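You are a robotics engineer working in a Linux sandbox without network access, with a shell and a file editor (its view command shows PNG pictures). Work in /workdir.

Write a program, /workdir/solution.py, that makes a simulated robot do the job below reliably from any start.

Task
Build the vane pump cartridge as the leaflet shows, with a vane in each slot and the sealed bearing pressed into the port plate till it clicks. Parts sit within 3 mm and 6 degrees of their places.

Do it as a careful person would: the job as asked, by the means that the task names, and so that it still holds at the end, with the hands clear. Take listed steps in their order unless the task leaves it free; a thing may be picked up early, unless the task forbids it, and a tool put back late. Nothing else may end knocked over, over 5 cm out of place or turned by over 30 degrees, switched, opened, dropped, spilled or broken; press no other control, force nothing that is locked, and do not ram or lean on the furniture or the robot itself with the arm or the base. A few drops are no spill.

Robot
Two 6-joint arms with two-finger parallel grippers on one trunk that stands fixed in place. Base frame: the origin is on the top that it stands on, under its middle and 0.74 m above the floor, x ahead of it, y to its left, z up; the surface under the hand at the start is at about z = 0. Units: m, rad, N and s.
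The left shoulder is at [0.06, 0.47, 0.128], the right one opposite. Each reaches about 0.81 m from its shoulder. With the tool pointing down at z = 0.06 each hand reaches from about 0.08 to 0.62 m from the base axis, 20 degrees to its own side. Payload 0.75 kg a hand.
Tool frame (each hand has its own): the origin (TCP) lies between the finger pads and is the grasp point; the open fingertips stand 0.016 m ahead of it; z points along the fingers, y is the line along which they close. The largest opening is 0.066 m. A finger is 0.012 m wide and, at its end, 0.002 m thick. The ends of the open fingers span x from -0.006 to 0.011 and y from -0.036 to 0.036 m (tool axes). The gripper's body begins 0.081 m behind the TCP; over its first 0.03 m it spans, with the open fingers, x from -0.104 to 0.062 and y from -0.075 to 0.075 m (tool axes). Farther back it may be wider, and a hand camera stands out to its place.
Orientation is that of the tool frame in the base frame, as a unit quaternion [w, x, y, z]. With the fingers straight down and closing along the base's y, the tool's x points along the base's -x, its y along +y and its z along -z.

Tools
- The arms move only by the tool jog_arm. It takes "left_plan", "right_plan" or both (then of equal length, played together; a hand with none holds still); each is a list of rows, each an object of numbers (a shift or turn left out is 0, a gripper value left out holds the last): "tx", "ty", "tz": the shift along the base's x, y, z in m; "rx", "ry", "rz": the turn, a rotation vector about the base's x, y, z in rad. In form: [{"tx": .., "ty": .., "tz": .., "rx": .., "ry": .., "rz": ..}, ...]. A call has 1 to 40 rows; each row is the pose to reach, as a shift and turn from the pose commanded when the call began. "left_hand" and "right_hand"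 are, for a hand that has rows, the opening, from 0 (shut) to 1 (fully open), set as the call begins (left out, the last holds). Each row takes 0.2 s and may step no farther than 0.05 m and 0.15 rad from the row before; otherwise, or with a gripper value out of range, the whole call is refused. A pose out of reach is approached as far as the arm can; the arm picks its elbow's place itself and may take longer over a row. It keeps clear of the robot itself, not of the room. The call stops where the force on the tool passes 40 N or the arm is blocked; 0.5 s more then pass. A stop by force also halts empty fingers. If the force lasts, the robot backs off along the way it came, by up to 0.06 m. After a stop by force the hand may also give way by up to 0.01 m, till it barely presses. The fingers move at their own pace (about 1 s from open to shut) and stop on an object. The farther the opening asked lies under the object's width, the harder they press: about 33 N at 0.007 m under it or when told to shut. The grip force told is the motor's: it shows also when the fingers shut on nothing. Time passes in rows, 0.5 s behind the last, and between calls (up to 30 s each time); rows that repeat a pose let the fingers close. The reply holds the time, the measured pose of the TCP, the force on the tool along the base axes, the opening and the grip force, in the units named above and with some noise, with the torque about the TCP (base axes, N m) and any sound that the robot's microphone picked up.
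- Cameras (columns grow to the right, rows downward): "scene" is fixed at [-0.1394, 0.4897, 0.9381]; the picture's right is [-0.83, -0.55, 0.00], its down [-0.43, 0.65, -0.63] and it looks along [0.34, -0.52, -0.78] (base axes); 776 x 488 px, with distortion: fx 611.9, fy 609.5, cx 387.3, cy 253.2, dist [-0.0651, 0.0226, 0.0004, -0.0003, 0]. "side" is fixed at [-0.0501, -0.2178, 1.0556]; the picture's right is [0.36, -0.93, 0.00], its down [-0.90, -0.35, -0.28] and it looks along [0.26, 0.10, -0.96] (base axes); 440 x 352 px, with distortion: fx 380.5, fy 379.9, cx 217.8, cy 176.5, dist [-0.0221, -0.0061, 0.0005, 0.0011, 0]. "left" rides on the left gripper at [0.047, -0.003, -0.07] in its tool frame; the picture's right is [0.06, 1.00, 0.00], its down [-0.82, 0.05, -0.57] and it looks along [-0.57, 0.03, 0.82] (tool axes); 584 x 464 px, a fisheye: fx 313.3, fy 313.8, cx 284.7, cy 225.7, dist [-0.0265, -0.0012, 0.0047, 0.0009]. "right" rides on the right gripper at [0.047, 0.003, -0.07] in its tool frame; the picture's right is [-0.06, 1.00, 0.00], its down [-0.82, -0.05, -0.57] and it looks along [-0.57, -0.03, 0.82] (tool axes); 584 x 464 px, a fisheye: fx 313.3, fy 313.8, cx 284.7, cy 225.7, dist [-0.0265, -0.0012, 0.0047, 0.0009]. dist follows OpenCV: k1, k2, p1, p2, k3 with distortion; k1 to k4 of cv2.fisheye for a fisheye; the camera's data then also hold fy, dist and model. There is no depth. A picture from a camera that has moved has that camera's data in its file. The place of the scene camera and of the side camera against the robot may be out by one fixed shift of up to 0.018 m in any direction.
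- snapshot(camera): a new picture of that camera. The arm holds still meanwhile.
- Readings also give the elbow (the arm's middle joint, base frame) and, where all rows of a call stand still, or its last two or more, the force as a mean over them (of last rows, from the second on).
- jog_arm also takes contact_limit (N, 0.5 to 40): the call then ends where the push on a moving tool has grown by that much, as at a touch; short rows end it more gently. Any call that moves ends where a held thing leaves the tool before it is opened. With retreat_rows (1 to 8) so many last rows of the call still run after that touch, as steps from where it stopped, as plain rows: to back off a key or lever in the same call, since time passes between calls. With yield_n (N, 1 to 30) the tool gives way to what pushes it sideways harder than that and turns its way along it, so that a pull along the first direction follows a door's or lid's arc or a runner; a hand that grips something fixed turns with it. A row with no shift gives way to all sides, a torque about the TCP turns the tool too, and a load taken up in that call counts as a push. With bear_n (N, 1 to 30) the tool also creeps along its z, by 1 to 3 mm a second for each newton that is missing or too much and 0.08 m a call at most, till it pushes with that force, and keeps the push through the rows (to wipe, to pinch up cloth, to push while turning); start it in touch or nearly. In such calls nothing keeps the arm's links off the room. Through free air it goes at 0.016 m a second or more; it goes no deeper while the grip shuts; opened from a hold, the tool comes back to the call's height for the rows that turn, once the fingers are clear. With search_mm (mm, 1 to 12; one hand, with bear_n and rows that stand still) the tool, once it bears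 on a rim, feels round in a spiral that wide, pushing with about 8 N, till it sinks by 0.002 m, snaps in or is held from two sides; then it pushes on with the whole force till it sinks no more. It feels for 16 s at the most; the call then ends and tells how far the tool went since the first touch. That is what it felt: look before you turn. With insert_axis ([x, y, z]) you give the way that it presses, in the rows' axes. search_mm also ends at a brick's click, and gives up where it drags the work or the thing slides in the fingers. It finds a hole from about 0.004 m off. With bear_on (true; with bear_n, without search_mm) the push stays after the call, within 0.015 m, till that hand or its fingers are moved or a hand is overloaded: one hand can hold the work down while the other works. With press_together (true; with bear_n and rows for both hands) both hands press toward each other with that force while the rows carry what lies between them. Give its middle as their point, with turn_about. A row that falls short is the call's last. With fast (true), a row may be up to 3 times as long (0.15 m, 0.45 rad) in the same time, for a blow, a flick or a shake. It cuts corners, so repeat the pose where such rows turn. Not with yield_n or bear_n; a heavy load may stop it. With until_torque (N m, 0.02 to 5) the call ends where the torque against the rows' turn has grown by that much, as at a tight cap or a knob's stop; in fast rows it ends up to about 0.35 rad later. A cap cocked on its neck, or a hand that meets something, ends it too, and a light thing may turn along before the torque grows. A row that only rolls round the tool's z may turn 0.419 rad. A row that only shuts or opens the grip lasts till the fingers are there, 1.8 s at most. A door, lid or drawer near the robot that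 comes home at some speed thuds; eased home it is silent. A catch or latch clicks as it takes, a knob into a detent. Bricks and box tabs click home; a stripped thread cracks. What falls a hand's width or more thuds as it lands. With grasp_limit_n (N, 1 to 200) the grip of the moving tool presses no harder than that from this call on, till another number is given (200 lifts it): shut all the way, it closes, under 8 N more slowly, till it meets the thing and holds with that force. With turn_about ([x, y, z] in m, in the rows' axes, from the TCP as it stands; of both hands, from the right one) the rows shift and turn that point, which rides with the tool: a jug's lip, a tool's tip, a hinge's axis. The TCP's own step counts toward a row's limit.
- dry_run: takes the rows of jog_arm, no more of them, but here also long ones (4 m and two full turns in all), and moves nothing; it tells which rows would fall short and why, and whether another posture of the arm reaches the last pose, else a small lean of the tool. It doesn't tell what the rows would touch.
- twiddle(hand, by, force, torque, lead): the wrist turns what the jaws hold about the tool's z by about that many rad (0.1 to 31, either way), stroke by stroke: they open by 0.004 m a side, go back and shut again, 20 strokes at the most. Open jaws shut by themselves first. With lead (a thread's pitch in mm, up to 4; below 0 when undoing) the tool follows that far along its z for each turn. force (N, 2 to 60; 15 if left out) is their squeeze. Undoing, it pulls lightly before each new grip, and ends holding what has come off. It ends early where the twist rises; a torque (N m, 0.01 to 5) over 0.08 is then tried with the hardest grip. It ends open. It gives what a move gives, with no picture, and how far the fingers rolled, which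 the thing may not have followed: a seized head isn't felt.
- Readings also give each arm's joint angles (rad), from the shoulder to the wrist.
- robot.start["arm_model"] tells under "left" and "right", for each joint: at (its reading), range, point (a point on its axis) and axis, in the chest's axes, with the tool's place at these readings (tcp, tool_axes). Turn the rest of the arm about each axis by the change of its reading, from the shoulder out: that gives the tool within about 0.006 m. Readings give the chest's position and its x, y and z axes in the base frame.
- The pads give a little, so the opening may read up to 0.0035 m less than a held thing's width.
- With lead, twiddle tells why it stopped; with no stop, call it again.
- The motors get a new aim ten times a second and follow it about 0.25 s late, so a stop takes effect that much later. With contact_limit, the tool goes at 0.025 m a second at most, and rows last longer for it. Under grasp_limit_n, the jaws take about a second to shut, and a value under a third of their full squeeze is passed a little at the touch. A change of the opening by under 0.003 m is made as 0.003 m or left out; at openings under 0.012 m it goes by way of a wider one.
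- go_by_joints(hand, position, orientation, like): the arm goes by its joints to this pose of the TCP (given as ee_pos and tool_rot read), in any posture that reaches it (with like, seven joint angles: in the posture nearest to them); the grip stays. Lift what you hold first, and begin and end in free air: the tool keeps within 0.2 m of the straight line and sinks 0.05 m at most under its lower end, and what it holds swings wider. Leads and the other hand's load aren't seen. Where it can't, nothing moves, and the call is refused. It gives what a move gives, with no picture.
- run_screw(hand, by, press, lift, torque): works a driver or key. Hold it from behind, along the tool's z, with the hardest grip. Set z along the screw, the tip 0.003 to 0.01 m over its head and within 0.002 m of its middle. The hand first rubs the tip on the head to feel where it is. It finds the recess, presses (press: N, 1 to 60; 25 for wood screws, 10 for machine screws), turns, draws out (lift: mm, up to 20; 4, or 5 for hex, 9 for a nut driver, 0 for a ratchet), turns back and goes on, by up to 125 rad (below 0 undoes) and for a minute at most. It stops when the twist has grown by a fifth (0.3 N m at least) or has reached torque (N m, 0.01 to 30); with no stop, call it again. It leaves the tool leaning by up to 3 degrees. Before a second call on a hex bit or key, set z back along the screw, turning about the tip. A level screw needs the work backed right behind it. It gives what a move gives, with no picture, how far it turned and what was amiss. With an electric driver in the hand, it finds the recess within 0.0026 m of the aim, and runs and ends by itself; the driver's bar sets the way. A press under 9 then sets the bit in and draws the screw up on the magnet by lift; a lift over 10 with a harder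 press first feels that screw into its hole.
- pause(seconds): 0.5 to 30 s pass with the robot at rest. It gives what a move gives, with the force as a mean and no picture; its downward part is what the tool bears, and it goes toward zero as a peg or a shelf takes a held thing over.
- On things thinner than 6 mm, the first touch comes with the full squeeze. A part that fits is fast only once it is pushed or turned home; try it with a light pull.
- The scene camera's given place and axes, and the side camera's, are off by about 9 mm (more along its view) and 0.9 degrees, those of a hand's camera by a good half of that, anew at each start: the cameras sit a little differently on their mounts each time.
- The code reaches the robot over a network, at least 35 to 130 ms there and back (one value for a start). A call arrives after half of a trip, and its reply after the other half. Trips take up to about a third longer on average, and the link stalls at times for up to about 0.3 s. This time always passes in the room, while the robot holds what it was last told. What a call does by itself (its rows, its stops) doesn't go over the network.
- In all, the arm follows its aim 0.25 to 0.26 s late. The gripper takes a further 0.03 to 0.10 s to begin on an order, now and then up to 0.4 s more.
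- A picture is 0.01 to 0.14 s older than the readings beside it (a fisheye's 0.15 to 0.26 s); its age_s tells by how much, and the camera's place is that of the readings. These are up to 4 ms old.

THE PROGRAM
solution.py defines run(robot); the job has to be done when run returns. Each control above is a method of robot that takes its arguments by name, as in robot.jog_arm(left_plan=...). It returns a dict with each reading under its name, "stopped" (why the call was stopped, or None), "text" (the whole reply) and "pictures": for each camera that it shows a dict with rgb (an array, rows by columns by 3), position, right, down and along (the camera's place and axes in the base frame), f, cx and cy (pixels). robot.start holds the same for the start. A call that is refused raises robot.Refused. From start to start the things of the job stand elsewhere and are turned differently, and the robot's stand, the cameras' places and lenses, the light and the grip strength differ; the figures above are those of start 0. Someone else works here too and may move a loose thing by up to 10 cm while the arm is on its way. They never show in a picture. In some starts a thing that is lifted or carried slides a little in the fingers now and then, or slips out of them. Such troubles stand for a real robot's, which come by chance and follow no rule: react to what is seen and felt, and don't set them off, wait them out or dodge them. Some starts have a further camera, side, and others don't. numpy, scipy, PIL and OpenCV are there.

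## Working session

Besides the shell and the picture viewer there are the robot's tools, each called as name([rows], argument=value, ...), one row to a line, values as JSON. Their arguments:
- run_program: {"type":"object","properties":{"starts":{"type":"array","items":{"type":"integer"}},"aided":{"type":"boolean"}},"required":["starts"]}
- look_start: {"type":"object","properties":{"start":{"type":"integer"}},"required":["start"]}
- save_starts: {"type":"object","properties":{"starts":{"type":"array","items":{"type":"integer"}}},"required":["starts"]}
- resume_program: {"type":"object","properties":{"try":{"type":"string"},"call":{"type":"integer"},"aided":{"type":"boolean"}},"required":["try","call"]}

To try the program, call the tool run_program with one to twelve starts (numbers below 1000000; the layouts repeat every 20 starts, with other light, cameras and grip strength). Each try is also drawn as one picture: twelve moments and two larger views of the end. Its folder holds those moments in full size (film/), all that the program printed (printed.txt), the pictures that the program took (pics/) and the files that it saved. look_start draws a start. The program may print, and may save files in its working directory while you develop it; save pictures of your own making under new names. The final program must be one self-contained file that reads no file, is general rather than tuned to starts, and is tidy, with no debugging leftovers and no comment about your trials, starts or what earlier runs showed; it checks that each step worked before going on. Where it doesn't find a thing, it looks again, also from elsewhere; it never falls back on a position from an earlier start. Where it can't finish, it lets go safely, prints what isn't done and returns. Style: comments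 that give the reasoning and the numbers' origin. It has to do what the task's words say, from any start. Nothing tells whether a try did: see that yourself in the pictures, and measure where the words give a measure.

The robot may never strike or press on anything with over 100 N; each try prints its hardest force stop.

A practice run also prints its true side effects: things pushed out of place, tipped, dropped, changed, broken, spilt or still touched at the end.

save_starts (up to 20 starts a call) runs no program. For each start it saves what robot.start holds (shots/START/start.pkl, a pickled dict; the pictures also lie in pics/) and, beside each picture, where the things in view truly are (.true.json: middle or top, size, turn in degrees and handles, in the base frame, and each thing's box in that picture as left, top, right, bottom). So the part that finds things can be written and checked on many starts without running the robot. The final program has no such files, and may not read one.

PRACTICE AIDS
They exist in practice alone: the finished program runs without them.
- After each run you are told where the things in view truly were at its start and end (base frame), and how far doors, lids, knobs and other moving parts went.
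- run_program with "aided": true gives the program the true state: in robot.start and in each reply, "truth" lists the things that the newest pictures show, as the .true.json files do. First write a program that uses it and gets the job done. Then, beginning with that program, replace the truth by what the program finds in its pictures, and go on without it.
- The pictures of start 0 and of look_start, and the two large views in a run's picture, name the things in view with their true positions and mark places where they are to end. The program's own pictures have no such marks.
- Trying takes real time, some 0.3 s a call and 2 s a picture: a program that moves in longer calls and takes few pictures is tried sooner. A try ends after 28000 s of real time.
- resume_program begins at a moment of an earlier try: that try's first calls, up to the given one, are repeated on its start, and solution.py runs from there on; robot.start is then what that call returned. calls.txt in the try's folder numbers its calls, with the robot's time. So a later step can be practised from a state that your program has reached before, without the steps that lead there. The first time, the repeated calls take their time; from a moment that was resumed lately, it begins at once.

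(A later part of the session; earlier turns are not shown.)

```bash
cd /workdir/dev; cat p5_plan.py; cat rec.py mk.sh mke.sh
```

```text
# --------------------------------------------------------------------------------------
# Choosing the arm and the grasp
# --------------------------------------------------------------------------------------

PICK_RISE = 45          # mm: the hand comes down on a part from this high
# The corners of the gripper's body and of its camera (in the tool's frame).
HAND_CORNERS = np.array([(x, s * y, z) for x, y, z in ((-104, 75, -81), (62, 75, -81), (65, 25, -58), (78, 25, -77))
                         for s in (1, -1)]) * MM


class Thing:
    def __init__(self, model, T):
        self.model, self.T = model, T


class Grasp:
    """A way to hold a part (mm and degrees in the part's frame).

    The fingers close across width at the point at, their tips down to the height floor, and
    stand gap clear of it on either side when open.  The hand is turned by yaw, and leans about
    its closing line: towards its camera for a lean below zero.
    """

    def __init__(self, at, floor, width, gap, yaw, lean, cost):
        height = floor + 7 * np.cos(lean * DEG) + 5 * abs(np.sin(lean * DEG))
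        self.tool = shift(at[0] * MM, at[1] * MM, height * MM) @ spin(yaw * DEG) @ pitch(lean * DEG) @ DOWN @ inverse(PADS)
        self.width, self.opening, self.cost = width, width + 2 * gap, cost


def hand_clearance(points, opening):
    """How far (mm) the nearest of the points (m, in the tool's frame) is from the hand.  The
    body and the camera get 8 mm extra, for the arm's errors of angle."""
    x, y, back = points[:, 0] / MM, abs(points[:, 1]) / MM, 16 - points[:, 2] / MM
    out = y - opening / 2
    fingers = np.max([-back, -2.4 - 0.36 * back - x, x - np.interp(back, [0, 33, 42], [7.7, 14.3, 24]),
                      0.09 * np.minimum(back, 40) - out, out - np.interp(back, [0, 33, 42], [2.2, 16.7, 30])], 0)
    body = np.max([97 - back, -104 - x, x - 62, y - 75], 0) - 8
    camera = np.max([72 - back, 25 - x, x - 78, y - 32], 0) - 8
    return np.min([fingers, body, camera], initial=99)


def all_grasps():
    leans = [(lean, (lean / 20) ** 2) for lean in (-42, -35, -28, -20, -10, 0, 10, 20, 30)]
    around = range(0, 360, 15)
    grasps = {model: [Grasp((0, 0), floor, width, gap, yaw, lean, cost) for yaw in around for lean, cost in leans]
              for model, floor, width, gap in ((ROTOR, 48, 12, 10), (PLATE, PLATE_H + 1.5, 36, 7), (BEARING, 3, 28, 8))}
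    # The ring is wider than the hand opens, so it is taken by its wall, best where both of
    # the wall's faces are parallel: on the axes of its oval bore.
    grasps[RING] = []
    for a in np.array(around) * DEG:
        at = (42 + bore(a)) / 2 * np.array([np.cos(a), np.sin(a)])
        grasps[RING] += [Grasp(at, 5, 42 - bore(a), 8, a / DEG + side, lean, 2 * cost + 2 * abs(np.sin(2 * a)))
                         for side in (90, -90) for lean, cost in leans]
    grasps = {model: [g for g in some if hand_clearance(apply(inverse(g.tool), model.cloud), g.opening) > 1]
              for model, some in grasps.items()}
    # A vane's +x side goes outwards: with the camera there, and leaning that way, the shaft
    # neither hides the slot nor meets the fingers.  They open no wider than they must, for the pins.
    grasps[VANE] = [Grasp((0, 0), 14, VANE_T, 4, 180, lean, ((lean + 12) / 15) ** 2) for lean in range(-35, 21, 5)]
    for model in FALLEN:
        grasps[model] = [fallen_grasp(model, 0, lean, cost) for lean, cost in leans]
    return grasps


def fallen_grasp(model, x, lean, cost):
    """The fingertips go down to the bench beside a vane that lies on its face."""
    return Grasp((x, 0), max(model.high[2] - 10, 0), 2 * model.high[1], 4, 0, lean, cost)


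GRASPS = all_grasps()
# To stand a vane up, the hand takes it by one end leaning back by 38 degrees, and sets it down
# leaning forward by 52: so the body first, and then the camera, stay 12 mm off the bench.
RIGHTING = {model: [fallen_grasp(model, 7, 38, 0)] for model in FALLEN}
# The fingertips, 22 mm apart, stand on the bearing's outer race, on either side of the shaft.
PRESSES = [Grasp((0, 0), BEARING_H, 22, 0, yaw, lean, (lean / 6) ** 2) for yaw in range(0, 360, 15) for lean in (-15, -8, 0, 8)]


def room_for(tool, openings, cloud):
    """How far (mm) the hand is from the nearest point of the cloud."""
    near = apply(inverse(tool), cloud[np.linalg.norm(cloud - tool[:3, 3], axis=1) < 0.25])
    return min(hand_clearance(near, opening) for opening in openings)


def strain(arm, tool, grasp, rise, cloud):
    """The cost of working at that tool pose and up to rise (mm) above; infinite if the arm
    can't, or if the hand would meet the bench or a point of the cloud."""
    top = shift(z=rise * MM) @ tool
    lowest = apply(tool, HAND_CORNERS)[:, 2].min() / MM
    if lowest < 8 or not (arm.reaches(top) and arm.reaches(tool)):
        return np.inf
    room = room_for(tool, (grasp.width, grasp.opening), cloud)
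    if room < -1:                       # up to that, the cloud's own errors may be to blame
        return np.inf
    # A nearly straight elbow or wrist follows less well.
    return ((max(arm.stretch(top) - 0.55, 0) / 0.02) ** 2 + 8 * max(0.7 - arm.joints_for(tool)[4], 0)
            + 0.5 * max(6 - room, 0) + 4 * max(1 - room, 0) + 0.3 * max(25 - lowest, 0))


def alike(model, T):
    """The poses in which a part looks as it does in T."""
    return [T @ spin(a) for a in np.arange(0, 2 * np.pi - 1e-6, model.period or 15 * DEG)]


class Way:
    """An arm's way to carry a part from the pose start to the pose end."""

    def __init__(self, arm, grasp, start, end, cost):
        self.arm, self.grasp, self.start, self.end, self.cost = arm, grasp, start, end, cost


def holds(arms, grasps, poses, rise, cloud):
    """All (cost, arm, grasp, pose) that are possible at one of the poses, cheapest first."""
    tried = [(g.cost + strain(arm, T @ g.tool, g, rise, cloud), arm, g, T) for arm in arms for g in grasps for T in poses]
    return sorted((h for h in tried if h[0] < np.inf), key=lambda h: h[0])


def direct_way(model, start, endings, cloud):
    """The cheapest way from start to one of the endings (see holds) in one grasp, or None."""
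    best = None
    for cost, arm, grasp, end in endings:
        if best and cost >= best.cost - 0.3:
            break
        for T in alike(model, start):
            total = cost + strain(arm, T @ grasp.tool, grasp, PICK_RISE, cloud)
            if total < (best.cost if best else np.inf):
                best = Way(arm, grasp, T, end, total)
    return best


def way_to_the_bench(model, beginnings, endings, spots, cloud):
    """The way from one of the beginnings to one of the spots from which there is a direct way
    on to one of the endings, or None."""
    best = None
    for extra, spot in spots if beginnings and endings else ():
        if best and extra >= best.cost - beginnings[0][0] - endings[0][0] - 1:
            break
        for end in turned(spot, 2 * np.pi, 30):
            first = min(((cost + strain(arm, end @ g.tool, g, PICK_RISE, cloud), arm, g, T) for cost, arm, g, T in beginnings[:3]),
                        key=lambda h: h[0])
            onward = first[0] < np.inf and direct_way(model, end, endings[:3], cloud)
            if onward and extra + first[0] + onward.cost < (best.cost if best else np.inf):
                best = Way(*first[1:], end, extra + first[0] + onward.cost)
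    return best


def free_spots(model, things, near):
    """Free places on the bench for a part, with their cost, cheapest first."""
    taken = np.vstack([apply(t.T, t.model.cloud) for t in things])[:, :2]
    spots = []
    for x, y in product(np.arange(0.12, 0.46, 0.02), np.arange(-0.36, 0.37, 0.02)):
        room = np.linalg.norm(taken - [x, y], axis=1).min() - model.high[0] * MM
        if room > 0.035 and not any(t.model.covers(apply(inverse(t.T), [x, y, 0]) / MM) for t in things):
            spots.append((10 * norm(near[:2] - [x, y]) + 50 * max(0.06 - room, 0), shift(x, y)))
    return sorted(spots, key=lambda s: s[0])


# ---- DEV ONLY: recorder
import pickle as _pickle, time as _time, builtins as _b
np.set_printoptions(suppress=True, precision=2, linewidth=170)
_LOG = open('log.txt', 'w')
def log(*a):
    _b.print('[%d]' % len(_REC.calls), *a, file=_LOG, flush=True)
_SHOWN = []; _POSES = []
def _name(m):
    if isinstance(m, Group): return [(_name(k), T) for k, T in m.members]
    return next((k for k, v in _MODELS.items() if v is m), '?')
def show(view, model, T, others=()):
    n = getattr(view, 'call', len(_REC.calls))
    _SHOWN.append((n, view.arm.side, visible_edges(view, model, T, others)[1].astype(np.float32)))
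    _POSES.append(dict(call=n, side=view.arm.side, cam=view.T, mount=view.arm.mount, errors=view.arm.errors, q=view.q, opening=view.opening,
                       model=_name(model), T=T, others=[(_name(m), W) for m, W in others]))
def _strip(r):
    r = dict(r)
    if 'pictures' in r:
        r['pictures'] = {c: {k: v for k, v in p.items() if k != 'rgb'} for c, p in r['pictures'].items()}
    return r
class _Recorder:
    def __init__(self, robot):
        self._r = robot; self.start = robot.start; self.Refused = robot.Refused; self.calls = []
    def __getattr__(self, name):
        def call(**kw):
            try:
                r = getattr(self._r, name)(**kw)
            except self.Refused as e:
                self.calls.append((name, kw, str(e))); log('REFUSED', name, e); raise
            self.calls.append((name, kw, _strip(r)))
            odd = [k for k in r if not k.startswith(('left_', 'right_', 'chest')) and 'joints allow' not in k and k not in ('clock', 'stopped', 'text', 'pictures', 'truth')]
            if name != 'snapshot' and (r.get('stopped') or odd): log('NOTE', name, r.get('stopped'), [(k, r[k]) for k in odd])
            return r
        return call
_look = Arm.look
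def _looked(self):
    v = _look(self); v.call = len(_REC.calls); return v
Arm.look = _looked
_run = run
def run(robot):
    global _REC
    _REC = _Recorder(robot)
    t = _time.process_time()
    try:
        _run(_REC)
    finally:
        log('cpu', _time.process_time() - t)
        _pickle.dump((_strip(robot.start), _REC.calls), open('rec.pkl', 'wb')); _pickle.dump(_SHOWN, open('shown.pkl', 'wb')); _pickle.dump(_POSES, open('poses.pkl', 'wb'))

# ---- DEV ONLY: states for resume_program
import os as _os
_MODELS = {**{k: v for k, v in globals().items() if isinstance(v, Model)}, 'FLAT': FALLEN[0], 'EDGE': FALLEN[1]}
def _save(job):
    if job.hold or not job.stack: return
    names = {id(v): k for k, v in _MODELS.items()}
    pack = lambda o: (('thing', id(o)) if isinstance(o, Thing) else ('arm', o.side) if isinstance(o, Arm) else [pack(x) for x in o] if isinstance(o, list) else o)
    things = {id(t): {**vars(t), 'model': names[id(t.model)]} for t in job.things + sum(job.missing, [])}
    _pickle.dump(dict(things=things, job={k: pack(v) for k, v in vars(job).items() if k not in ('robot', 'arms')},
                      arms={a.side: {k: v for k, v in vars(a).items() if k not in ('robot', 'reply')} for a in job.arms},
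                      replies={a.side: _strip(a.reply) for a in job.arms}), open('state_%d.pkl' % (len(_REC.calls) + _BASE), 'wb'))
def _load(job, f):
    d = _pickle.load(open(f, 'rb')); things = {}
    for k, v in d['things'].items():
        things[k] = Thing(_MODELS[v['model']], v['T'])
    arms = {a.side: a for a in job.arms}
    unpack = lambda o: ([unpack(x) for x in o] if isinstance(o, list) else things[o[1]] if isinstance(o, tuple) and o[0] == 'thing' else arms[o[1]] if isinstance(o, tuple) and o[0] == 'arm' else o)
    vars(job).update({k: unpack(v) for k, v in d['job'].items()})
    for s, a in arms.items(): vars(a).update(d['arms'][s]); a.reply = d['replies'][s]
_BASE = 0
_step = Job.step
def _saved_step(self):
    _save(self); return _step(self)
Job.step = _saved_step
if _os.path.exists('/workdir/dev/resume.txt'):
    _f = open('/workdir/dev/resume.txt').read().strip(); _BASE = int(_f.split('_')[-1][:-4])
    Job.survey = lambda self: _load(self, _f)
    _init = Arm.__init__
    def _arm_init(self, robot, side):
        real = robot.start; robot.start = _pickle.load(open('/workdir/shots/0/start.pkl', 'rb')); _init(self, robot, side); robot.start = real
    Arm.__init__ = _arm_init
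cd /workdir/dev; cat p1_geom.py p2_vision.py p3_arm.py p4_survey.py p5_plan.py p6_job.py rec.py > ../solution.py; python3 -m py_compile ../solution.py; python3 -m pyflakes ../solution.py 2>/dev/null
cd /workdir/dev; cat p1_geom.py p2_vision.py p3_arm.py p4_survey.py p5_plan.py p6_job.py $1 rec.py > ../solution.py; python3 -m py_compile ../solution.py
```

```bash
cd /workdir/dev; sed -n 1,300p p6_job.py
```

```text
# --------------------------------------------------------------------------------------
# The job
# --------------------------------------------------------------------------------------

ORDER = [RING, ROTOR] + [VANE] * 6 + [PLATE, BEARING]          # as on the leaflet
CARRY = 0.125           # things travel this high: the finished cartridge is 104 mm tall
PATIENCE = 25           # steps that one part may take; with nothing amiss it takes two or three
# Where the right hand looks over the bench from: x, y, and its yaw and lean in degrees.
STATIONS = [(0.28, -0.44, 90, 0), (0.28, -0.27, 90, 0), (0.2, -0.16, 15, -20), (0.28, -0.1, 90, 0)]
# The places that it looks at more closely for what those looks have missed.
NOOKS = [(0.42, -0.08), (0.16, -0.1), (0.48, -0.32), (0.24, -0.36)]
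# How it looks at a place: degrees aside of the arm's heading, lean, distance.
ROUND = [(0, 0, 0.25), (50, 0, 0.25), (-50, 0, 0.25)]
ROUND_FIXTURE = [(45, -4, 0.22), (0, 6, 0.2), (-45, -4, 0.22), (0, -29, 0.25)]


class Seat:
    """Where a part goes (mm).

    height: of its underside over the bench when it is home.  From there: entry, where it
    meets its fit; caught, from where it slides home by itself; release, where it is let go;
    rest, where it then stays; clear, from where on it may swing.  push: how far the command
    goes on past the release, to seat it.  slack: how far it may be off when it enters (mm and
    degrees), well within the chamfers.
    """

    def __init__(self, height, entry, caught, release, rest, clear, push, slack):
        self.height, self.entry, self.caught, self.release, self.rest = height, entry, caught, release, rest
        self.clear, self.push, self.slack = clear, push, np.array(slack)


SEATS = {
    RING: Seat(DECK, PIN_TOP - DECK, 20, 0, 0, 68, 3, (0.7, 0.7, 3, 1.2, 1.2, 0.9)),
    ROTOR: Seat(DECK - STUB, RING_H, 7, 0, 0, 57, 3, (0.8, 0.8, 3, 1.2, 1.2, 2)),
    VANE: Seat(DECK, RING_H, 18, 13, 0, 67, 0, (0.9, 0.7, 2.5, 1.2, 2, 1.5)),
    PLATE: Seat(DECK + RING_H, SHAFT_TOP - ROTOR_FACE, 7, 0, 0, 67, 3, (0.7, 0.7, 3, 1.2, 1.2, 0.9)),
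    BEARING: Seat(DECK + RING_H + SEAT_FLOOR, SHAFT_TOP - ROTOR_FACE - SEAT_FLOOR, 9, 4, 1, 53, 0, (0.6, 0.6, 3, 1.2, 1.2, 99)),
}


def carry_along(things, T):
    """Moves a group of things so that the first one is at T."""
    change = T @ inverse(things[0].T)
    for thing in things:
        thing.T = rigid(change @ thing.T)


class Hold:
    """A part in the fingers.  T is its pose in the tool's frame, as last measured; gripped is
    the one that the next measurement starts from."""

    def __init__(self, arm, grasp, thing):
        self.arm, self.grasp, self.thing = arm, grasp, thing
        self.T = self.gripped = inverse(arm.tool) @ thing.T

    @property
    def place(self):
        return self.arm.tool @ self.T

    def tool_for(self, place):
        return place @ inverse(self.T)

    def check(self):
        if self.arm.opening < self.grasp.width - 3.5:          # the pads give by up to that much
            raise Setback(f"the {self.thing.model.name} has slipped out")

    def measure(self, view):
        """Finds the part in the fingers: it may have slid there, or swung about the pads."""
        self.check()
        model, tool = self.thing.model, self.arm.tool
        found = fit_best(view, model, [tool @ self.gripped], (0.7, 0.8, 2.5, 1.5, 2.5, 1.5), 24)
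        if found.score < 0.6:
            swung = [tool @ PADS @ pitch(a * DEG) @ inverse(PADS) @ self.gripped for a in range(-30, 31, 6)]
            wide = fit_best(view, model, swung, (3, 3, 4, 4, 4, 4), 40)
            log('  wide %.2f %.2f' % (found.score, wide.score))
            found = wide if wide.score > found.score + 0.1 else found
        log('  held', model.name, 'score %.2f n %d' % (found.score, found.count), untwist(inverse(self.place) @ found.T) / UNITS, 'w %.1f' % view.opening)
        show(view, model, found.T)
        if found.score < 0.3:
            raise Setback(f"the {model.name} has turned in the fingers")
        if found.score > 0.5:
            self.T = rigid(inverse(tool) @ found.T)
            if norm(untwist(inverse(self.gripped) @ self.T) / UNITS) > 5:
                self.gripped = self.T


class Job:
    def __init__(self, robot):
        self.arms = [Arm(robot, side) for side in ("right", "left")]
        self.busy = None                # the arm that is out over the bench
        self.hold = None                # what it holds
        self.things = []                # all whose place is known
        self.stack = []                 # of these, the fixture and what is seated on it
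        self.racked = []                # and the rack with the vanes still in it
        self.missing = []               # groups of things that have to be found again

    def thing(self, model):
        return next(t for t in self.things if t.model is model)

    def others(self, *but):
        return [(t.model, t.T) for t in self.things if t not in but]

    def cloud(self, *but):
        return np.vstack([np.empty((0, 3))] + [apply(T, model.cloud) for model, T in self.others(*but)])

    def spots(self, thing):
        return free_spots(thing.model, [t for t in self.things if t is not thing], self.stack[0].T[:3, 3])

    def lose(self, things):
        self.things = [t for t in self.things if t not in things]
        self.missing.append(things)

    # ---- the arms take turns

    def park(self, arm):
        arm.travel(shift(0.3, arm.shoulder[1], 0.27) @ DOWN, 0.2)

    def use(self, arm):
        if self.busy not in (None, arm):
            self.park(self.busy)
        self.busy = arm

    # ---- looking round

    def sweep(self, arm):
        self.use(arm)
        arm.grip(MAX_OPENING)
        views = []
        for x, y, yaw, lean in STATIONS:
            arm.travel(shift(x, y * arm.sense, 0.28) @ spin(yaw * arm.sense * DEG) @ pitch(lean * DEG) @ DOWN, 0.2)
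            views.append(arm.look())
        return views

    def circle(self, point, arm=None, sides=ROUND):
        """Views of a point from several sides, by the nearer arm if none is given."""
        arm = arm or min(self.arms, key=lambda a: norm(a.shoulder - point))
        self.use(arm)
        arm.grip(MAX_OPENING)
        heading, cloud, views = np.arctan2(*(point - arm.shoulder)[1::-1]), self.cloud(), []
        for aside, lean, distance in sides:
            # Leaning further, and from further back, the hand reaches what is far off.
            poses = [arm.facing(point, heading + arm.sense * aside * DEG, (lean - more) * DEG, distance + 0.002 * more)
                     for more in range(0, 50, 5)]
            goal = next((T for T in poses if arm.reaches(T) and T[2, 3] > 0.135 and room_for(T, [MAX_OPENING], cloud) > 20), None)
            if goal is not None:
                arm.travel(goal, CARRY)
                views.append(arm.look())
        return views

    def looks(self, arms):
        """Set after set of views of the bench, for as long as they are asked for."""
        for arm in arms:
            yield self.sweep(arm)
        for arm, (x, y) in product(arms, NOOKS):
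            yield self.circle(np.array([x, y * arm.sense, 0]), arm)

    def survey(self):
        """Calibrates the arms on the fixture and finds all things."""
        self.things, self.missing = [Thing(MAST, np.eye(4))], []
        # The arms may start close together over the middle, so both draw back first.
        for arm in self.arms:
            arm.take_command()
            self.park(arm)
            if not any(arm.find_mount() for _ in range(3)):
                raise Setback(f"the {arm.side} camera does not show its fingers")
            log('mount', arm.mount[:3, 3] / MM)
        views, sightings = [], {FIXTURE: []}
        for arm in self.arms:
            for own in self.looks([arm]):
                views += own
                merit, fits = search(own, FIXTURE, slack=3)
                if merit > SURE:
                    break
            else:
                raise Unfinished("the fixture is nowhere to be seen")
            # These views are from the postures in which the arm will work.
            close = self.circle(np.r_[fits[0].T[:2, 3], DECK * MM], arm, ROUND_FIXTURE)
            fits += [fit_roughly(view, FIXTURE, [fits[0].T], (), 3) for view in close]
            sightings[FIXTURE] += [f for f in fits if f.score > 0.6]

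        def recalibrate():
            places = calibrate(self.arms, sightings)
            for view in {*views, *(f.view for fits in sightings.values() for f in fits)}:
                view.stand_at(view.arm.tool_at(view.q) @ view.arm.mount)
            return places

        fixture = Thing(FIXTURE, recalibrate()[FIXTURE])
        self.things += [fixture, Thing(LEAFLET, find_leaflet(views))]
        # The ring's outline also fits the plate, so the plate is taken out of the search first.
        best, unseen = {}, []
        for model in (RACK, BLOCK, PLATE, RING, ROTOR, BEARING):
            merit, fits = search(views, model, self.others())
            if merit > SURE:
                best[model] = fits[0]
                self.things.append(Thing(model, fits[0].T))
                if model not in (ROTOR, BEARING) and fits[0].score > 0.6:
                    sightings[model] = [f for f in fits if f.score > 0.6]
            elif model is not BLOCK:            # which is only in the way
                unseen.append(Thing(model, fits[0].T if merit > FAINT else shift(0.3)))
        places = {**{model: levelled(f.T) for model, f in best.items()}, **recalibrate()}
        for thing in self.things:
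            thing.T = places.get(thing.model, thing.T)
            log(thing.model.name, untwist(thing.T) / UNITS)
        self.things += unseen
        rack = self.thing(RACK)
        self.racked = [rack] + sorted((Thing(VANE, T) for T in rack_places(rack.T)), key=lambda t: t.T[1, 3])
        self.things += self.racked[1:]
        for thing in unseen:
            self.lose(self.racked if thing is rack else [thing])
        self.stack = [fixture]

    def find(self, group):
        """Looks for a thing where it was last, and then all over the bench."""
        thing = group[0]
        if self.inspect(thing):
            return
        kinds = [VANE, *FALLEN] if isinstance(thing.model, Vane) else [thing.model]
        last = thing.T
        guesses = {thing.model: [last, shift(z=-last[2, 3]) @ last]}
        if VANE in kinds:
            guesses[VANE] = guesses.get(VANE, []) + [T for T in rack_places(self.racked[0].T)
                                                     if all(norm(T[:3, 3] - t.T[:3, 3]) > 0.01 for t in self.racked[1:])]

        def likeliest(views):
            return max(((*search(views, model, self.others(), fallen=True, guesses=guesses.get(model, ())), model)
                        for model in kinds), key=lambda found: found[0])

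        for views in chain([self.circle(last[:3, 3] * [1, 1, 0])], self.looks(sorted(self.arms, key=lambda a: a is not self.busy))):
            merit, fits, model = likeliest(views)
            if FAINT < merit < 2 * SURE:
                merit, fits, model = likeliest(self.circle(fits[0].T[:3, 3]))
            if merit > SURE:
                break
        else:
            raise Unfinished(f"the {thing.model.name} is nowhere to be seen")
        log('=== found', model.name, model.high, 'merit %.2f' % merit, untwist(fits[0].T) / UNITS)
        for f in fits: show(f.view, model, f.T, self.others())
        thing.model = model
        carry_along(group, min(alike(model, levelled(fits[0].T)), key=lambda T: norm(rotvec(inverse(last) @ T))))
        self.missing.remove(group)
        self.things += group

    # ---- measuring close up

    def sight(self, view, things, spread, reach, hidden_by=(), least=0.3):
        """Measures where a thing, or a group of them, stands now; False if it isn't there.

        A thing in its place scores 0.35 in the poorest light, the bare bench under 0.1.
        """
        first = things[0]
        model = Group(things) if len(things) > 1 else first.model
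        others = [(other, T) for other, T in self.others(*things) if norm(T[:2, 3] - first.T[:2, 3]) < 0.2] + list(hidden_by)
        if reach:
            found = fit_best(view, model, [levelled(first.T)], spread, reach, others)
        else:
            found = fit(view, model, first.T, spread, others, reach=4, prior=levelled(first.T))
        log('  sight', first.model.name, len(things), 'score %.2f n %d' % (found.score, found.count), untwist(inverse(first.T) @ found.T) / UNITS, 'tilt %.1f' % (tilt_of(found.T) / DEG))
        show(view, model, found.T, others)
        if found.score < least or found.count < 20:
            return False
        carry_along(things, found.T)
        return True

    def homes(self, model):
        """The poses in which a part of that kind sits in a seat that is still empty."""
        if model is VANE:
            # A vane goes in from 20.7 mm out, and the ring's wall is 30 to 33 mm out.
            slots = [T @ shift((21.9 + 0.3 * (bore(yaw_of(T) - yaw_of(self.stack[0].T)) - 30)) * MM, 0, STUB * MM)
                     for T in alike(ROTOR, self.thing(ROTOR).T)]
            return [T for T in slots if all(norm(T[:3, 3] - t.T[:3, 3]) > 0.01 for t in self.stack if t.model is VANE)]
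        # On the leaflet the rotor's slots stand at 30 degrees to the line of the pins.
        return [self.stack[0].T @ shift(z=SEATS[model].height * MM) @ spin(30 * DEG if model is ROTOR else 0)]

    def inspect(self, thing):
        """If the part that is due was last seen over a seat, looks down on it; if it sits there,
        it joins the stack."""
        model, arm = thing.model, self.busy

        def home():
            return min(self.homes(model), key=lambda T: norm(T[:2, 3] - thing.T[:2, 3]))

        if model is not self.due or norm(home()[:2, 3] - thing.T[:2, 3]) > 0.015:
            return False
        top, cloud = np.r_[self.stack[0].T[:2, 3], (DECK + RING_H) * MM], self.cloud()
        poses = [arm.facing(top, yaw * DEG, lean * DEG, 0.16, lean * DEG) for yaw in range(0, 360, 15) for lean in (15, 25, 35)]
        poses = [T for T in poses if arm.reaches(T) and room_for(T, [MAX_OPENING], cloud) > 15]
        if not poses:
            self.use(next(other for other in self.arms if other is not arm))
            raise Setback("the hand can't look down on the fixture")
        arm.travel(min(poses, key=lambda T: norm(arm.joints_for(T) - arm.q)), CARRY)
        arm.grip(MAX_OPENING)
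        view = arm.look()
        if not self.sight(view, self.stack, (3, 3, 3, 0.7, 0.7, 1.5), 14, [(model, home())]):
            raise Setback("the fixture is not to be seen")
        if model is VANE:
            self.sight(view, [self.thing(ROTOR)], (0.4, 0.4, 0.2, 0.1, 0.1, 2), 0, least=0.45)
            seen = Thing(model, home())
            seated = slot_is_filled(view, seen.T)
```

```bash
cd /workdir/dev; sed -n 300,600p p6_job.py
```

```text
            seated = slot_is_filled(view, seen.T)
        else:
            seen = Thing(model, home() @ shift(z=SEATS[model].rest * MM))
            # What has not gone home stands 13 mm high or more, or askew.
            seated = (self.sight(view, [seen], (1, 1, 4, 1.5, 1.5, 3), 5, least=0.45)
                      and np.all(abs(untwist(inverse(home()) @ seen.T) / UNITS) < (2, 2, 5, 4, 4, 8 if model.period else 180)))
        log(' seated', seated, untwist(inverse(home()) @ seen.T) / UNITS)
        if seated:
            thing.T = home() @ shift(z=SEATS[model].rest * MM) @ spin(yaw_of(inverse(home()) @ seen.T) * (model is ROTOR))
            self.missing.remove([thing])
            self.things.append(thing)
            self.stack.append(thing)
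        return seated

    # ---- picking up and setting down

    def pick(self, thing, way):
        arm, grasp = way.arm, way.grasp
        self.use(arm)
        thing.T = way.start
        group = self.racked if thing in self.racked else [thing]

        def sight(spread, reach):
            if not self.sight(arm.look(), group, spread, reach):
                self.lose(group)
                raise Setback(f"the {group[0].model.name} is not where it was")

        arm.grip(grasp.opening)
        tool = thing.T @ grasp.tool
        back = max(CARRY + 0.01 - apply(tool, TIP)[2], 0.05) / tool[2, 2]
        arm.travel(arm.pulled_in(tool @ shift(z=back)), CARRY)
        sight((6, 6, 4, 1, 1, 3), 25)
        # A fallen vane is too small to tell its height by, so the fingertips feel for the bench.
        short = 4 if thing.model is FALLEN[0] else 0
        for k in range(7):
            above = short if k else 22
            arm.land(shift(z=above * MM) @ levelled(thing.T) @ grasp.tool, PICK_RISE - above if k < 2 else 30)
            sight((2, 2, 2, 1, 1, 2), 10)
            off = untwist(inverse(shift(z=above * MM) @ levelled(thing.T) @ grasp.tool) @ arm.tool) / UNITS
            log(' pick off', off)
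            if k and np.all(abs(off) < (1 + 0.1 * k) * np.array([1.2, 0.8, 1.6, 2, 2, 2])):
                break
        if short:
            arm.sink(3 * short, give=2)
            thing.T = shift(z=(arm.tool[2, 3] - (thing.T @ grasp.tool)[2, 3])) @ thing.T
        arm.grip(0, rows=7)
        log(' closed', arm.opening, arm.reply[arm.side + '_grip_force'], arm.reply[arm.side + '_force'])
        if thing in self.racked:
            self.racked.remove(thing)
        if abs(arm.opening - grasp.width) > 3.5:
            arm.grip(grasp.opening)
            self.lose([thing])
            raise Setback(f"the fingers have missed the {thing.model.name}")
        self.things.remove(thing)
        self.hold = Hold(arm, grasp, thing)
        arm.glide(24, hold=0)
        arm.move(shift(z=0.03) @ arm.target, step=0.015)
        log(' lifted', arm.opening, arm.reply[arm.side + '_force'])
        self.hold.measure(arm.look())

    def let_go(self):
        hold, thing = self.hold, self.hold.thing
        thing.T = hold.place
        if thing.model in FALLEN and tilt_of(thing.T) > 45 * DEG:
            thing.model, thing.T = VANE, thing.T @ inverse(UPRIGHT[thing.model])
        hold.arm.grip(hold.grasp.opening)
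        self.hold = None
        self.things.append(thing)

    def set_down(self, place, measure=True):
        hold, arm = self.hold, self.hold.arm
        arm.travel(hold.tool_for(shift(z=PICK_RISE * MM) @ place), CARRY + 0.02)
        if measure:
            hold.measure(arm.look())
        arm.land(hold.tool_for(shift(z=12 * MM) @ place), 30)
        arm.sink(24, give=3)
        hold.check()
        self.let_go()
        arm.glide(32, hold=0)

    def put_aside(self):
        """After a setback: stands the part that was in the fingers on the bench, to be taken afresh."""
        hold, thing = self.hold, self.hold.thing
        try:
            hold.check()
            cloud = self.cloud()
            place = next((T for _, spot in self.spots(thing) for T in turned(spot @ spin(yaw_of(hold.place)), 2 * np.pi, 30)
                          if strain(hold.arm, hold.tool_for(T), hold.grasp, PICK_RISE, cloud) < 6), None)
            if place is None:
                raise Unfinished(f"there is no room for the {thing.model.name}")
            self.set_down(place, measure=False)
        except Setback:
            if hold.arm.opening > 1.5:
                raise
            self.let_go()
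        self.lose([thing])

    # ---- fitting

    def insert(self, end):
        """Brings the held part into its seat, steering by one picture of both, and lets go."""
        hold, arm, model = self.hold, self.hold.arm, self.hold.thing.model
        seat = SEATS[model]
        base = self.thing(ROTOR) if model is VANE else self.stack[0]
        home = inverse(base.T) @ shift(z=-seat.release * MM) @ end

        def over(height):
            return hold.tool_for(base.T @ home @ shift(z=height * MM))

        def offset():
            return untwist(inverse(base.T @ home) @ hold.place) / UNITS

        def measure(close):
            view = arm.look()
            # Close over its slot a vane is black on black.
            if close and model is VANE:
                hold.check()
            else:
                hold.measure(view)
            cover = [(model, hold.place)]
            self.sight(view, self.stack, (1, 1, 1, 0.3, 0.3, 0.4) if close else (3, 3, 3, 0.7, 0.7, 1.5), 6 if close else 14, cover, least=0.4)
            if model is VANE:
                self.sight(view, [base], (0.4, 0.4, 0.2, 0.1, 0.1, 2), 0, cover, least=0.45)

        for attempt in range(4):
            first = over(max(seat.clear, CARRY / MM - seat.height))
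            if model in (RING, PLATE):
                # These hide much of the fixture, so the first look is from 70 mm aside.
                side = first[:3, 1] * np.sign(first[:3, 1] @ (arm.shoulder - first[:3, 3]))
                first = shift(*0.07 * side) @ first
            arm.travel(first, CARRY + apply(arm.tool, TIP)[2] - hold.place[2, 3])
            measure(close=False)
            for k in range(7):
                height = seat.entry + (4 if k else 13)
                arm.land(over(height), seat.clear - height)
                measure(close=True)
                off = offset() - [0, 0, height, 0, 0, 0]
                log(' seat off', off)
                if k and np.all(abs(off) < (1 + 0.08 * k) * seat.slack):
                    break
            arm.sink(offset()[2] - seat.release + seat.push)
            log(' at', offset())
            for _ in range(2):
                if offset()[2] > seat.release + 4:
                    arm.feel()
                    log(' felt', offset())
            hold.check()
            if offset()[2] < seat.caught:
                self.let_go()
                self.lose([hold.thing])
                return arm.glide(32, hold=0)
            arm.rise(seat.entry + 8 - offset()[2])
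        raise Setback(f"the {model.name} does not go in")

    def take_further(self, thing):
        """Takes a part to its seat or, if no one grasp will do, to a better place on the bench.
        Tells whether there was a way."""
        model, cloud = thing.model, self.cloud(thing)
        if model in FALLEN:
            standing = [T @ UPRIGHT[model] for _, spot in self.spots(thing)[:40:4] for T in turned(spot, 2 * np.pi, 30)]
            endings = holds(self.arms, RIGHTING[model], standing, PICK_RISE, cloud)
        else:
            seat = SEATS[model]
            endings = holds(self.arms, GRASPS[model], [shift(z=seat.release * MM) @ T for T in self.homes(model)],
                            seat.clear - seat.release, cloud)
        direct = direct_way(model, levelled(thing.T), endings, cloud)
        way = direct or way_to_the_bench(model, holds(self.arms, GRASPS[model], alike(model, levelled(thing.T))[:2], PICK_RISE, cloud),
                                         endings, self.spots(thing), cloud)
        if way:
            log('===', 'direct' if direct else 'relay', model.name, model.high, way.arm.side, 'lean %.0f cost %.1f' % (np.arcsin(way.grasp.tool[2, 0]) / DEG, way.cost), way.end[:2, 3])
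            self.pick(thing, way)
            if direct and model in SEATS:
                self.insert(way.end)
            else:
                self.set_down(way.end)
        return bool(way)

    def press_bearing(self):
        """Pushes the bearing down with the fingertips, harder and harder till it clicks."""
        bearing = self.thing(BEARING)
        ways = holds(self.arms, PRESSES, [bearing.T], 35, self.cloud(bearing))
        if not ways:
            raise Unfinished("no hand reaches the bearing")
        _, arm, grasp, _ = ways[0]
        self.use(arm)
        arm.grip(grasp.opening)
        arm.travel(shift(z=0.035) @ bearing.T @ grasp.tool, CARRY)
        for k in range(7):
            self.sight(arm.look(), self.stack, (2, 2, 2, 0.5, 0.5, 1), 10, least=0.4)
            off = untwist(inverse(shift(z=4 * MM) @ bearing.T @ grasp.tool) @ arm.tool) / UNITS
            log(' press off', off)
            if k > 1 and np.all(abs(off[:2]) < (1 + 0.1 * k) * np.array([1.0, 0.7])):
                break
            height = 4 if k else 13
            arm.land(shift(z=height * MM) @ bearing.T @ grasp.tool, 35 - height)
        # Each step adds about 4 N; the robot's own stop at 40 N ends the pressing at the latest.
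        for _ in range(14):
            arm.glide(-4)
            log(' press', untwist(inverse(bearing.T @ grasp.tool) @ arm.tool) / UNITS, arm.reply[arm.side + '_force'])
            if self.clicked:
                return arm.rise(35)
        raise Setback("the bearing has not clicked")

    # ---- step by step

    @property
    def due(self):
        """The kind of part that goes on next; None when all are on."""
        return (ORDER + [None])[len(self.stack) - 1]

    @property
    def clicked(self):
        return self.due is None and any(sound in arm.heard for arm in self.arms for sound in ("snap", "click"))

    def step(self):
        """Does the next thing that the state of the job calls for."""
        if not self.stack:
            self.survey()
        elif self.hold:
            self.put_aside()
        elif self.missing:
            self.find(self.missing[0])
        elif self.due:
            for arm in self.arms:
                arm.heard = ""
            loose = [t for t in self.things if t.model.name == self.due.name and t not in self.stack]
            if not any(self.take_further(t) for t in sorted(loose, key=lambda t: t in self.racked)):
                raise Unfinished(f"no hand can bring the {self.due.name} to its seat")
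        else:
            self.press_bearing()

    def back_off(self):
        """Takes the hand, and what it holds, straight up from where a step has failed."""
        if self.busy:
            lowest = min(apply(self.busy.tool, TIP)[2], self.hold.place[2, 3] if self.hold else 1)
            self.busy.rise(np.clip((CARRY - lowest) / MM, 8, 60))

    def build(self):
        steps, failed = Counter(), False
        while not (self.stack and self.clicked):
            steps[len(self.stack)] += 1
            if steps[len(self.stack)] > PATIENCE:
                raise Unfinished("too many setbacks")
            try:
                if failed:
                    self.back_off()
                failed = False
                self.step()
            except Setback as setback:
                print("Setback:", setback)
                log('=== SETBACK', setback)
                failed = True

    def stand_clear(self):
        for action in (self.back_off, lambda: self.hold and self.put_aside(), lambda: self.use(None)):
            try:
                action()
            except (Setback, Unfinished) as trouble:
                print("While standing clear:", trouble)


def run(robot):
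    job = Job(robot)
    try:
        job.build()
        print("Done: all parts are seen in their seats, and the bearing has clicked home.")
    except Unfinished as reason:
        unfitted = Counter(model.name for model in ORDER[max(len(job.stack) - 1, 0):])
        print(f"Not done, as {reason}.  Not fitted: {dict(unfitted)}.  The bearing is not pressed home.")
    job.stand_clear()
```

```bash
cd /workdir/dev; cat t37.py; cat dv.py; cat see.py; cat e13.py
```

```text
from dv import *
R=Run('020_start23')
job=job_at('/workdir/runs/019_start23/state_109.pkl')
for cs,known in (((43,45,47),4),((66,68,70),3),((89,91,93),2),((112,114,116),1),((133,135,137),0)):
    views=[R.view(c) for c in cs]; it=R.items(cs[0])[0]; others=[(FIXTURE,it[1])]+it[2]
    print('----',cs)
    for model in (VANE,*FALLEN):
        t=time.time(); 
        import dv; dv.log=lambda *a:None
        m,f=search(views,model,others,fallen=True)
        print(model.high,'%.2f'%m,f and untwist(f[0].T)/UNITS,['%.2f'%x.score for x in f],'%.1fs'%(time.time()-t))
import pickle, json, glob, time, os
for _f in ('p1_geom','p2_vision','p3_arm','p4_survey','p5_plan','p6_job'):
    _p=f'/workdir/dev/{_f}.py'
    if os.path.exists(_p): exec(compile(open(_p).read(),_p,'exec'))
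from mont import mont
log=print
show=lambda *a,**k:None
FLAT,EDGE=FALLEN
np.set_printoptions(suppress=True,precision=2,linewidth=170)
def start(i): return pickle.load(open(f'/workdir/shots/{i}/start.pkl','rb'))
def truth(i):
    th={}
    for f in glob.glob(f'/workdir/shots/{i}/pics/*.true.json'):
        for t in json.load(open(f))['things']: th[(t['name'],tuple(t['centre']))]=t
    return list(th.values())
def overlay(v,items,sc=2,half=None,others=()):
    im=cv2.resize(v.rgb[...,::-1],None,fx=sc,fy=sc,interpolation=cv2.INTER_CUBIC); U=[]
    for k,(m,T) in enumerate(items):
        P,uv,n=visible_edges(v,m,T,[o for o in list(items)+list(others) if o[1] is not T]); U.append(uv)
        for p in uv: cv2.circle(im,tuple(np.round((p+.5)*sc-.5).astype(int)),1,[(0,0,255),(255,0,255),(0,255,255),(255,255,0)][k%4],-1)
    if half:
        uv=U[0] if len(U[0]) else np.array([[292,232]]); c=np.round((uv.min(0)+uv.max(0))/2*sc).astype(int); H=half*sc
        im=cv2.copyMakeBorder(im,H,H,H,H,cv2.BORDER_CONSTANT)[c[1]:c[1]+2*H,c[0]:c[0]+2*H]
    return im
FX={0:(.24,0),3:(.24,0),5:(.24,-.1),11:(.29,-.05),13:(.24,.05),15:(.24,.1),19:(.29,.1),9:(.29,.15),12:(.29,.15),16:(.29,.15),17:(.29,.15),18:(.29,.15)}
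class R0: start=None
def load(f,arm=None):
    d=pickle.load(open(f,'rb'))
    if arm is None:
        if R0.start is None: R0.start=start(0)
        arm=Arm(R0,d['side'])
    v=View(d['picture']); arm.mount=d['mount']; v.q,v.opening=d['q'],d['opening']; v.T=arm.tool_at(v.q)@arm.mount; v.free=arm.unhidden(v); v.arm=arm; return v
def bundle(build,p0,views,poses,free,rounds=(3,2,1.5),others=None):
    """refine params 'free' of build(p) and per-view poses"""
    p=dict(p0); poses=list(poses)
    for r in rounds:
        m=build(p); data=[]
        for i,(v,T) in enumerate(zip(views,poses)):
            eye=inverse(inverse(v.T)@T)[:3,3]/MM; E=m.outline(eye)
            P,uv,n=visible_edges(v,m,T,others[i] if others else ())
            idx=np.array([np.argmin(((E[:,:3]*MM-x)**2).sum(1)) for x in P]); off,w=v.nearest_edges(uv,n,r)
            data.append((v,inverse(v.T)@T,eye,idx,n,(uv*n).sum(1)+off,w))
        def res(x):
            q=dict(p); q.update({k:p[k]+x[i] for i,k in enumerate(free)}); mm=build(q); o=len(free)
            return np.concatenate([((v.project(apply(C@twist(x[o+6*i:o+6*i+6]*np.repeat([MM,DEG],3)),mm.outline(eye)[idx,:3]*MM))*n).sum(1)-t)*w for i,(v,C,eye,idx,n,t,w) in enumerate(data)]+[x[:o]*.1])
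        s=least_squares(res,np.zeros(len(free)+6*len(views)),loss='cauchy',f_scale=.5,max_nfev=8)
        p.update({k:p[k]+s.x[i] for i,k in enumerate(free)}); o=len(free)
        poses=[T@twist(s.x[o+6*i:o+6*i+6]*np.repeat([MM,DEG],3)) for i,T in enumerate(poses)]
        print('cost %.1f'%s.cost,{k:round(float(p[k]),2) for k in free})
    return p,poses
from replay import picfiles
class Run:
    def __init__(s,name):
        s.d=glob.glob(f'/workdir/runs/{name}*')[0]; s.start,s.calls=pickle.load(open(s.d+'/rec.pkl','rb')); s.PF=picfiles(s.d); s.poses=pickle.load(open(s.d+'/poses.pkl','rb'))
        if R0.start is None: R0.start=start(0)
    def view(s,call):
        e=next(p for p in s.poses if p['call']==call); pic=dict(s.calls[call-1][2]['pictures'][e['side']]); pic['rgb']=cv2.imread(s.PF[call])[...,::-1].copy()
        v=View(pic); a=Arm(R0,e['side']); a.mount,a.errors=e['mount'],e['errors']; v.arm,v.q,v.opening,v.T,v.call=a,e['q'],e['opening'],e['cam'],call; v.free=a.unhidden(v); return v
    def items(s,call): return [(s.model(p['model']),p['T'],[(s.model(m),W) for m,W in p['others'] if m!='?']) for p in s.poses if p['call']==call]
    def model(s,m):
        if isinstance(m,str): return globals()[m]
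        return Group([Thing(globals()[k],T) for k,T in m])
def job_at(f):
    d=pickle.load(open(f,'rb')); things={}
    if R0.start is None: R0.start=start(0)
    job=Job(R0)
    for k,v in d['things'].items():
        things[k]=Thing(globals()[v['model']],v['T'])
    arms={a.side:a for a in job.arms}
    unpack=lambda o:([unpack(x) for x in o] if isinstance(o,list) else things[o[1]] if isinstance(o,tuple) and o[0]=='thing' else arms[o[1]] if isinstance(o,tuple) and o[0]=='arm' else o)
    vars(job).update({k:unpack(v) for k,v in d['job'].items()})
    for s,a in arms.items(): vars(a).update(d['arms'][s]); a.reply=d['replies'][s]
    return job
# usage: see.py run call[,call..] [scale] [half] [cols] [raw]
import sys,pickle,glob,cv2,numpy as np
from mont import mont
d=glob.glob(f'/workdir/runs/{sys.argv[1]}*')[0]; calls=[int(c) for c in sys.argv[2].split(',')]
sc=float(sys.argv[3]) if len(sys.argv)>3 else 1; half=int(sys.argv[4]) if len(sys.argv)>4 else 0; cols=int(sys.argv[5]) if len(sys.argv)>5 else min(3,len(calls))
S=pickle.load(open(d+'/shown.pkl','rb')); ims=[]
from replay import picfiles
PF=picfiles(d)
for c in calls:
    f=PF[c]
    im=cv2.imread(f); im=(255*(im/255.)**.75).astype(np.uint8); im=cv2.resize(im,None,fx=sc,fy=sc,interpolation=cv2.INTER_CUBIC); U=[u for n,s,u in S if n==c and len(u)]
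    if len(sys.argv)<=6:
        for k,u in enumerate(U):
            for p in u: cv2.circle(im,tuple(np.round((p+.5)*sc-.5).astype(int)),1 if sc>2 else 0,[(0,0,255),(255,0,255),(0,255,255),(255,255,0)][k%4],-1)
    if half:
        u=min(U,key=lambda u:np.ptp(u,axis=0).max()) if U else np.array([[292,232]]); m=np.round((u.min(0)+u.max(0))/2*sc).astype(int); H=int(half*sc)
        im=cv2.copyMakeBorder(im,H,H,H,H,cv2.BORDER_CONSTANT)[m[1]:m[1]+2*H,m[0]:m[0]+2*H]
    im=cv2.rotate(im,cv2.ROTATE_180); cv2.putText(im,str(c),(4,16),0,.55,(0,255,255),1); ims.append(im)
mont(ims,cols=cols,rot=False)
im=cv2.imread('/tmp/a.png')
if im.shape[1]>1400: k=1400/im.shape[1]; cv2.imwrite('/tmp/a.png',cv2.resize(im,None,fx=k,fy=k,interpolation=cv2.INTER_AREA))

def run(robot):
    job = Job(robot); job.survey()
    def views(arm, point, far=True):
        heading = np.arctan2(*(point - arm.shoulder)[1::-1])
        for aside, lean, distance in ((0, 0, .25), (50, 0, .25), (-50, 0, .25)) + (((0, 10, .17),) if not far else ()):
            poses = [arm.facing(point, heading + aside * DEG, (lean - more) * DEG, distance + 0.002 * more) for more in range(0, 45, 5)]
            goal = next((p for p in poses if arm.reaches(p) and p[2, 3] > 0.085), None)
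            if goal is not None:
                arm.travel(goal, CARRY); show(arm.look(), FIXTURE, job.stack[0].T, job.others(job.stack[0]))
    def overhead(arm):
        point = np.r_[job.stack[0].T[:2, 3], .07]
        poses = [(lambda R: pose(R, point + .16 * UP - R @ arm.mount[:3, 3]))((spin(y * DEG) @ pitch(l * DEG) @ DOWN)[:3, :3]) for y in range(0, 360, 15) for l in (15, 25, 35)]
        arm.travel(min((p for p in poses if arm.reaches(p)), key=lambda p: norm(arm.joints_for(p) - arm.q)), CARRY)
        job.sight(arm.look(), job.stack, (3, 3, 3, .7, .7, 1.5), 14)
    for k in range(6):
        thing = job.loose(VANE)[0]; cloud = job.cloud(thing); seat = SEATS[VANE]
        endings = holds(job.arms[:1], GRASPS[VANE], job.places_for(VANE), seat.clear - seat.release, cloud)
        way = direct_way(VANE, thing.T, endings, cloud); arm = way.arm
        held = job.pick(thing, way)
        F = job.stack[0].T
        if k == 0: job.insert(thing, way, held); arm.grip(66); overhead(arm); continue
        if k == 1: pass
        if k == 2: arm.travel(shift(.3, -.3, .125) @ spin(1) @ inverse(held), CARRY)
        if k == 3: arm.travel(shift(z=.06) @ way.end @ inverse(held), CARRY + .015)
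        if k == 4: arm.travel(F @ shift(.0, 0, .125) @ shift(*(F[:3,:3].T @ [0.02, -0.062, 0])) @ inverse(held), CARRY + .015)
        if k == 5: arm.move(shift(0.003, 0, -.02) @ arm.target)
        point = (arm.tool @ held)[:3, 3] * [1, 1, 0]; log('drop', k, (arm.tool @ held)[:3, 3])
        arm.grip(66)
        if k == 3: overhead(arm)
        views(arm, point + [0, 0, .07 * (k == 3)], far=False)
```

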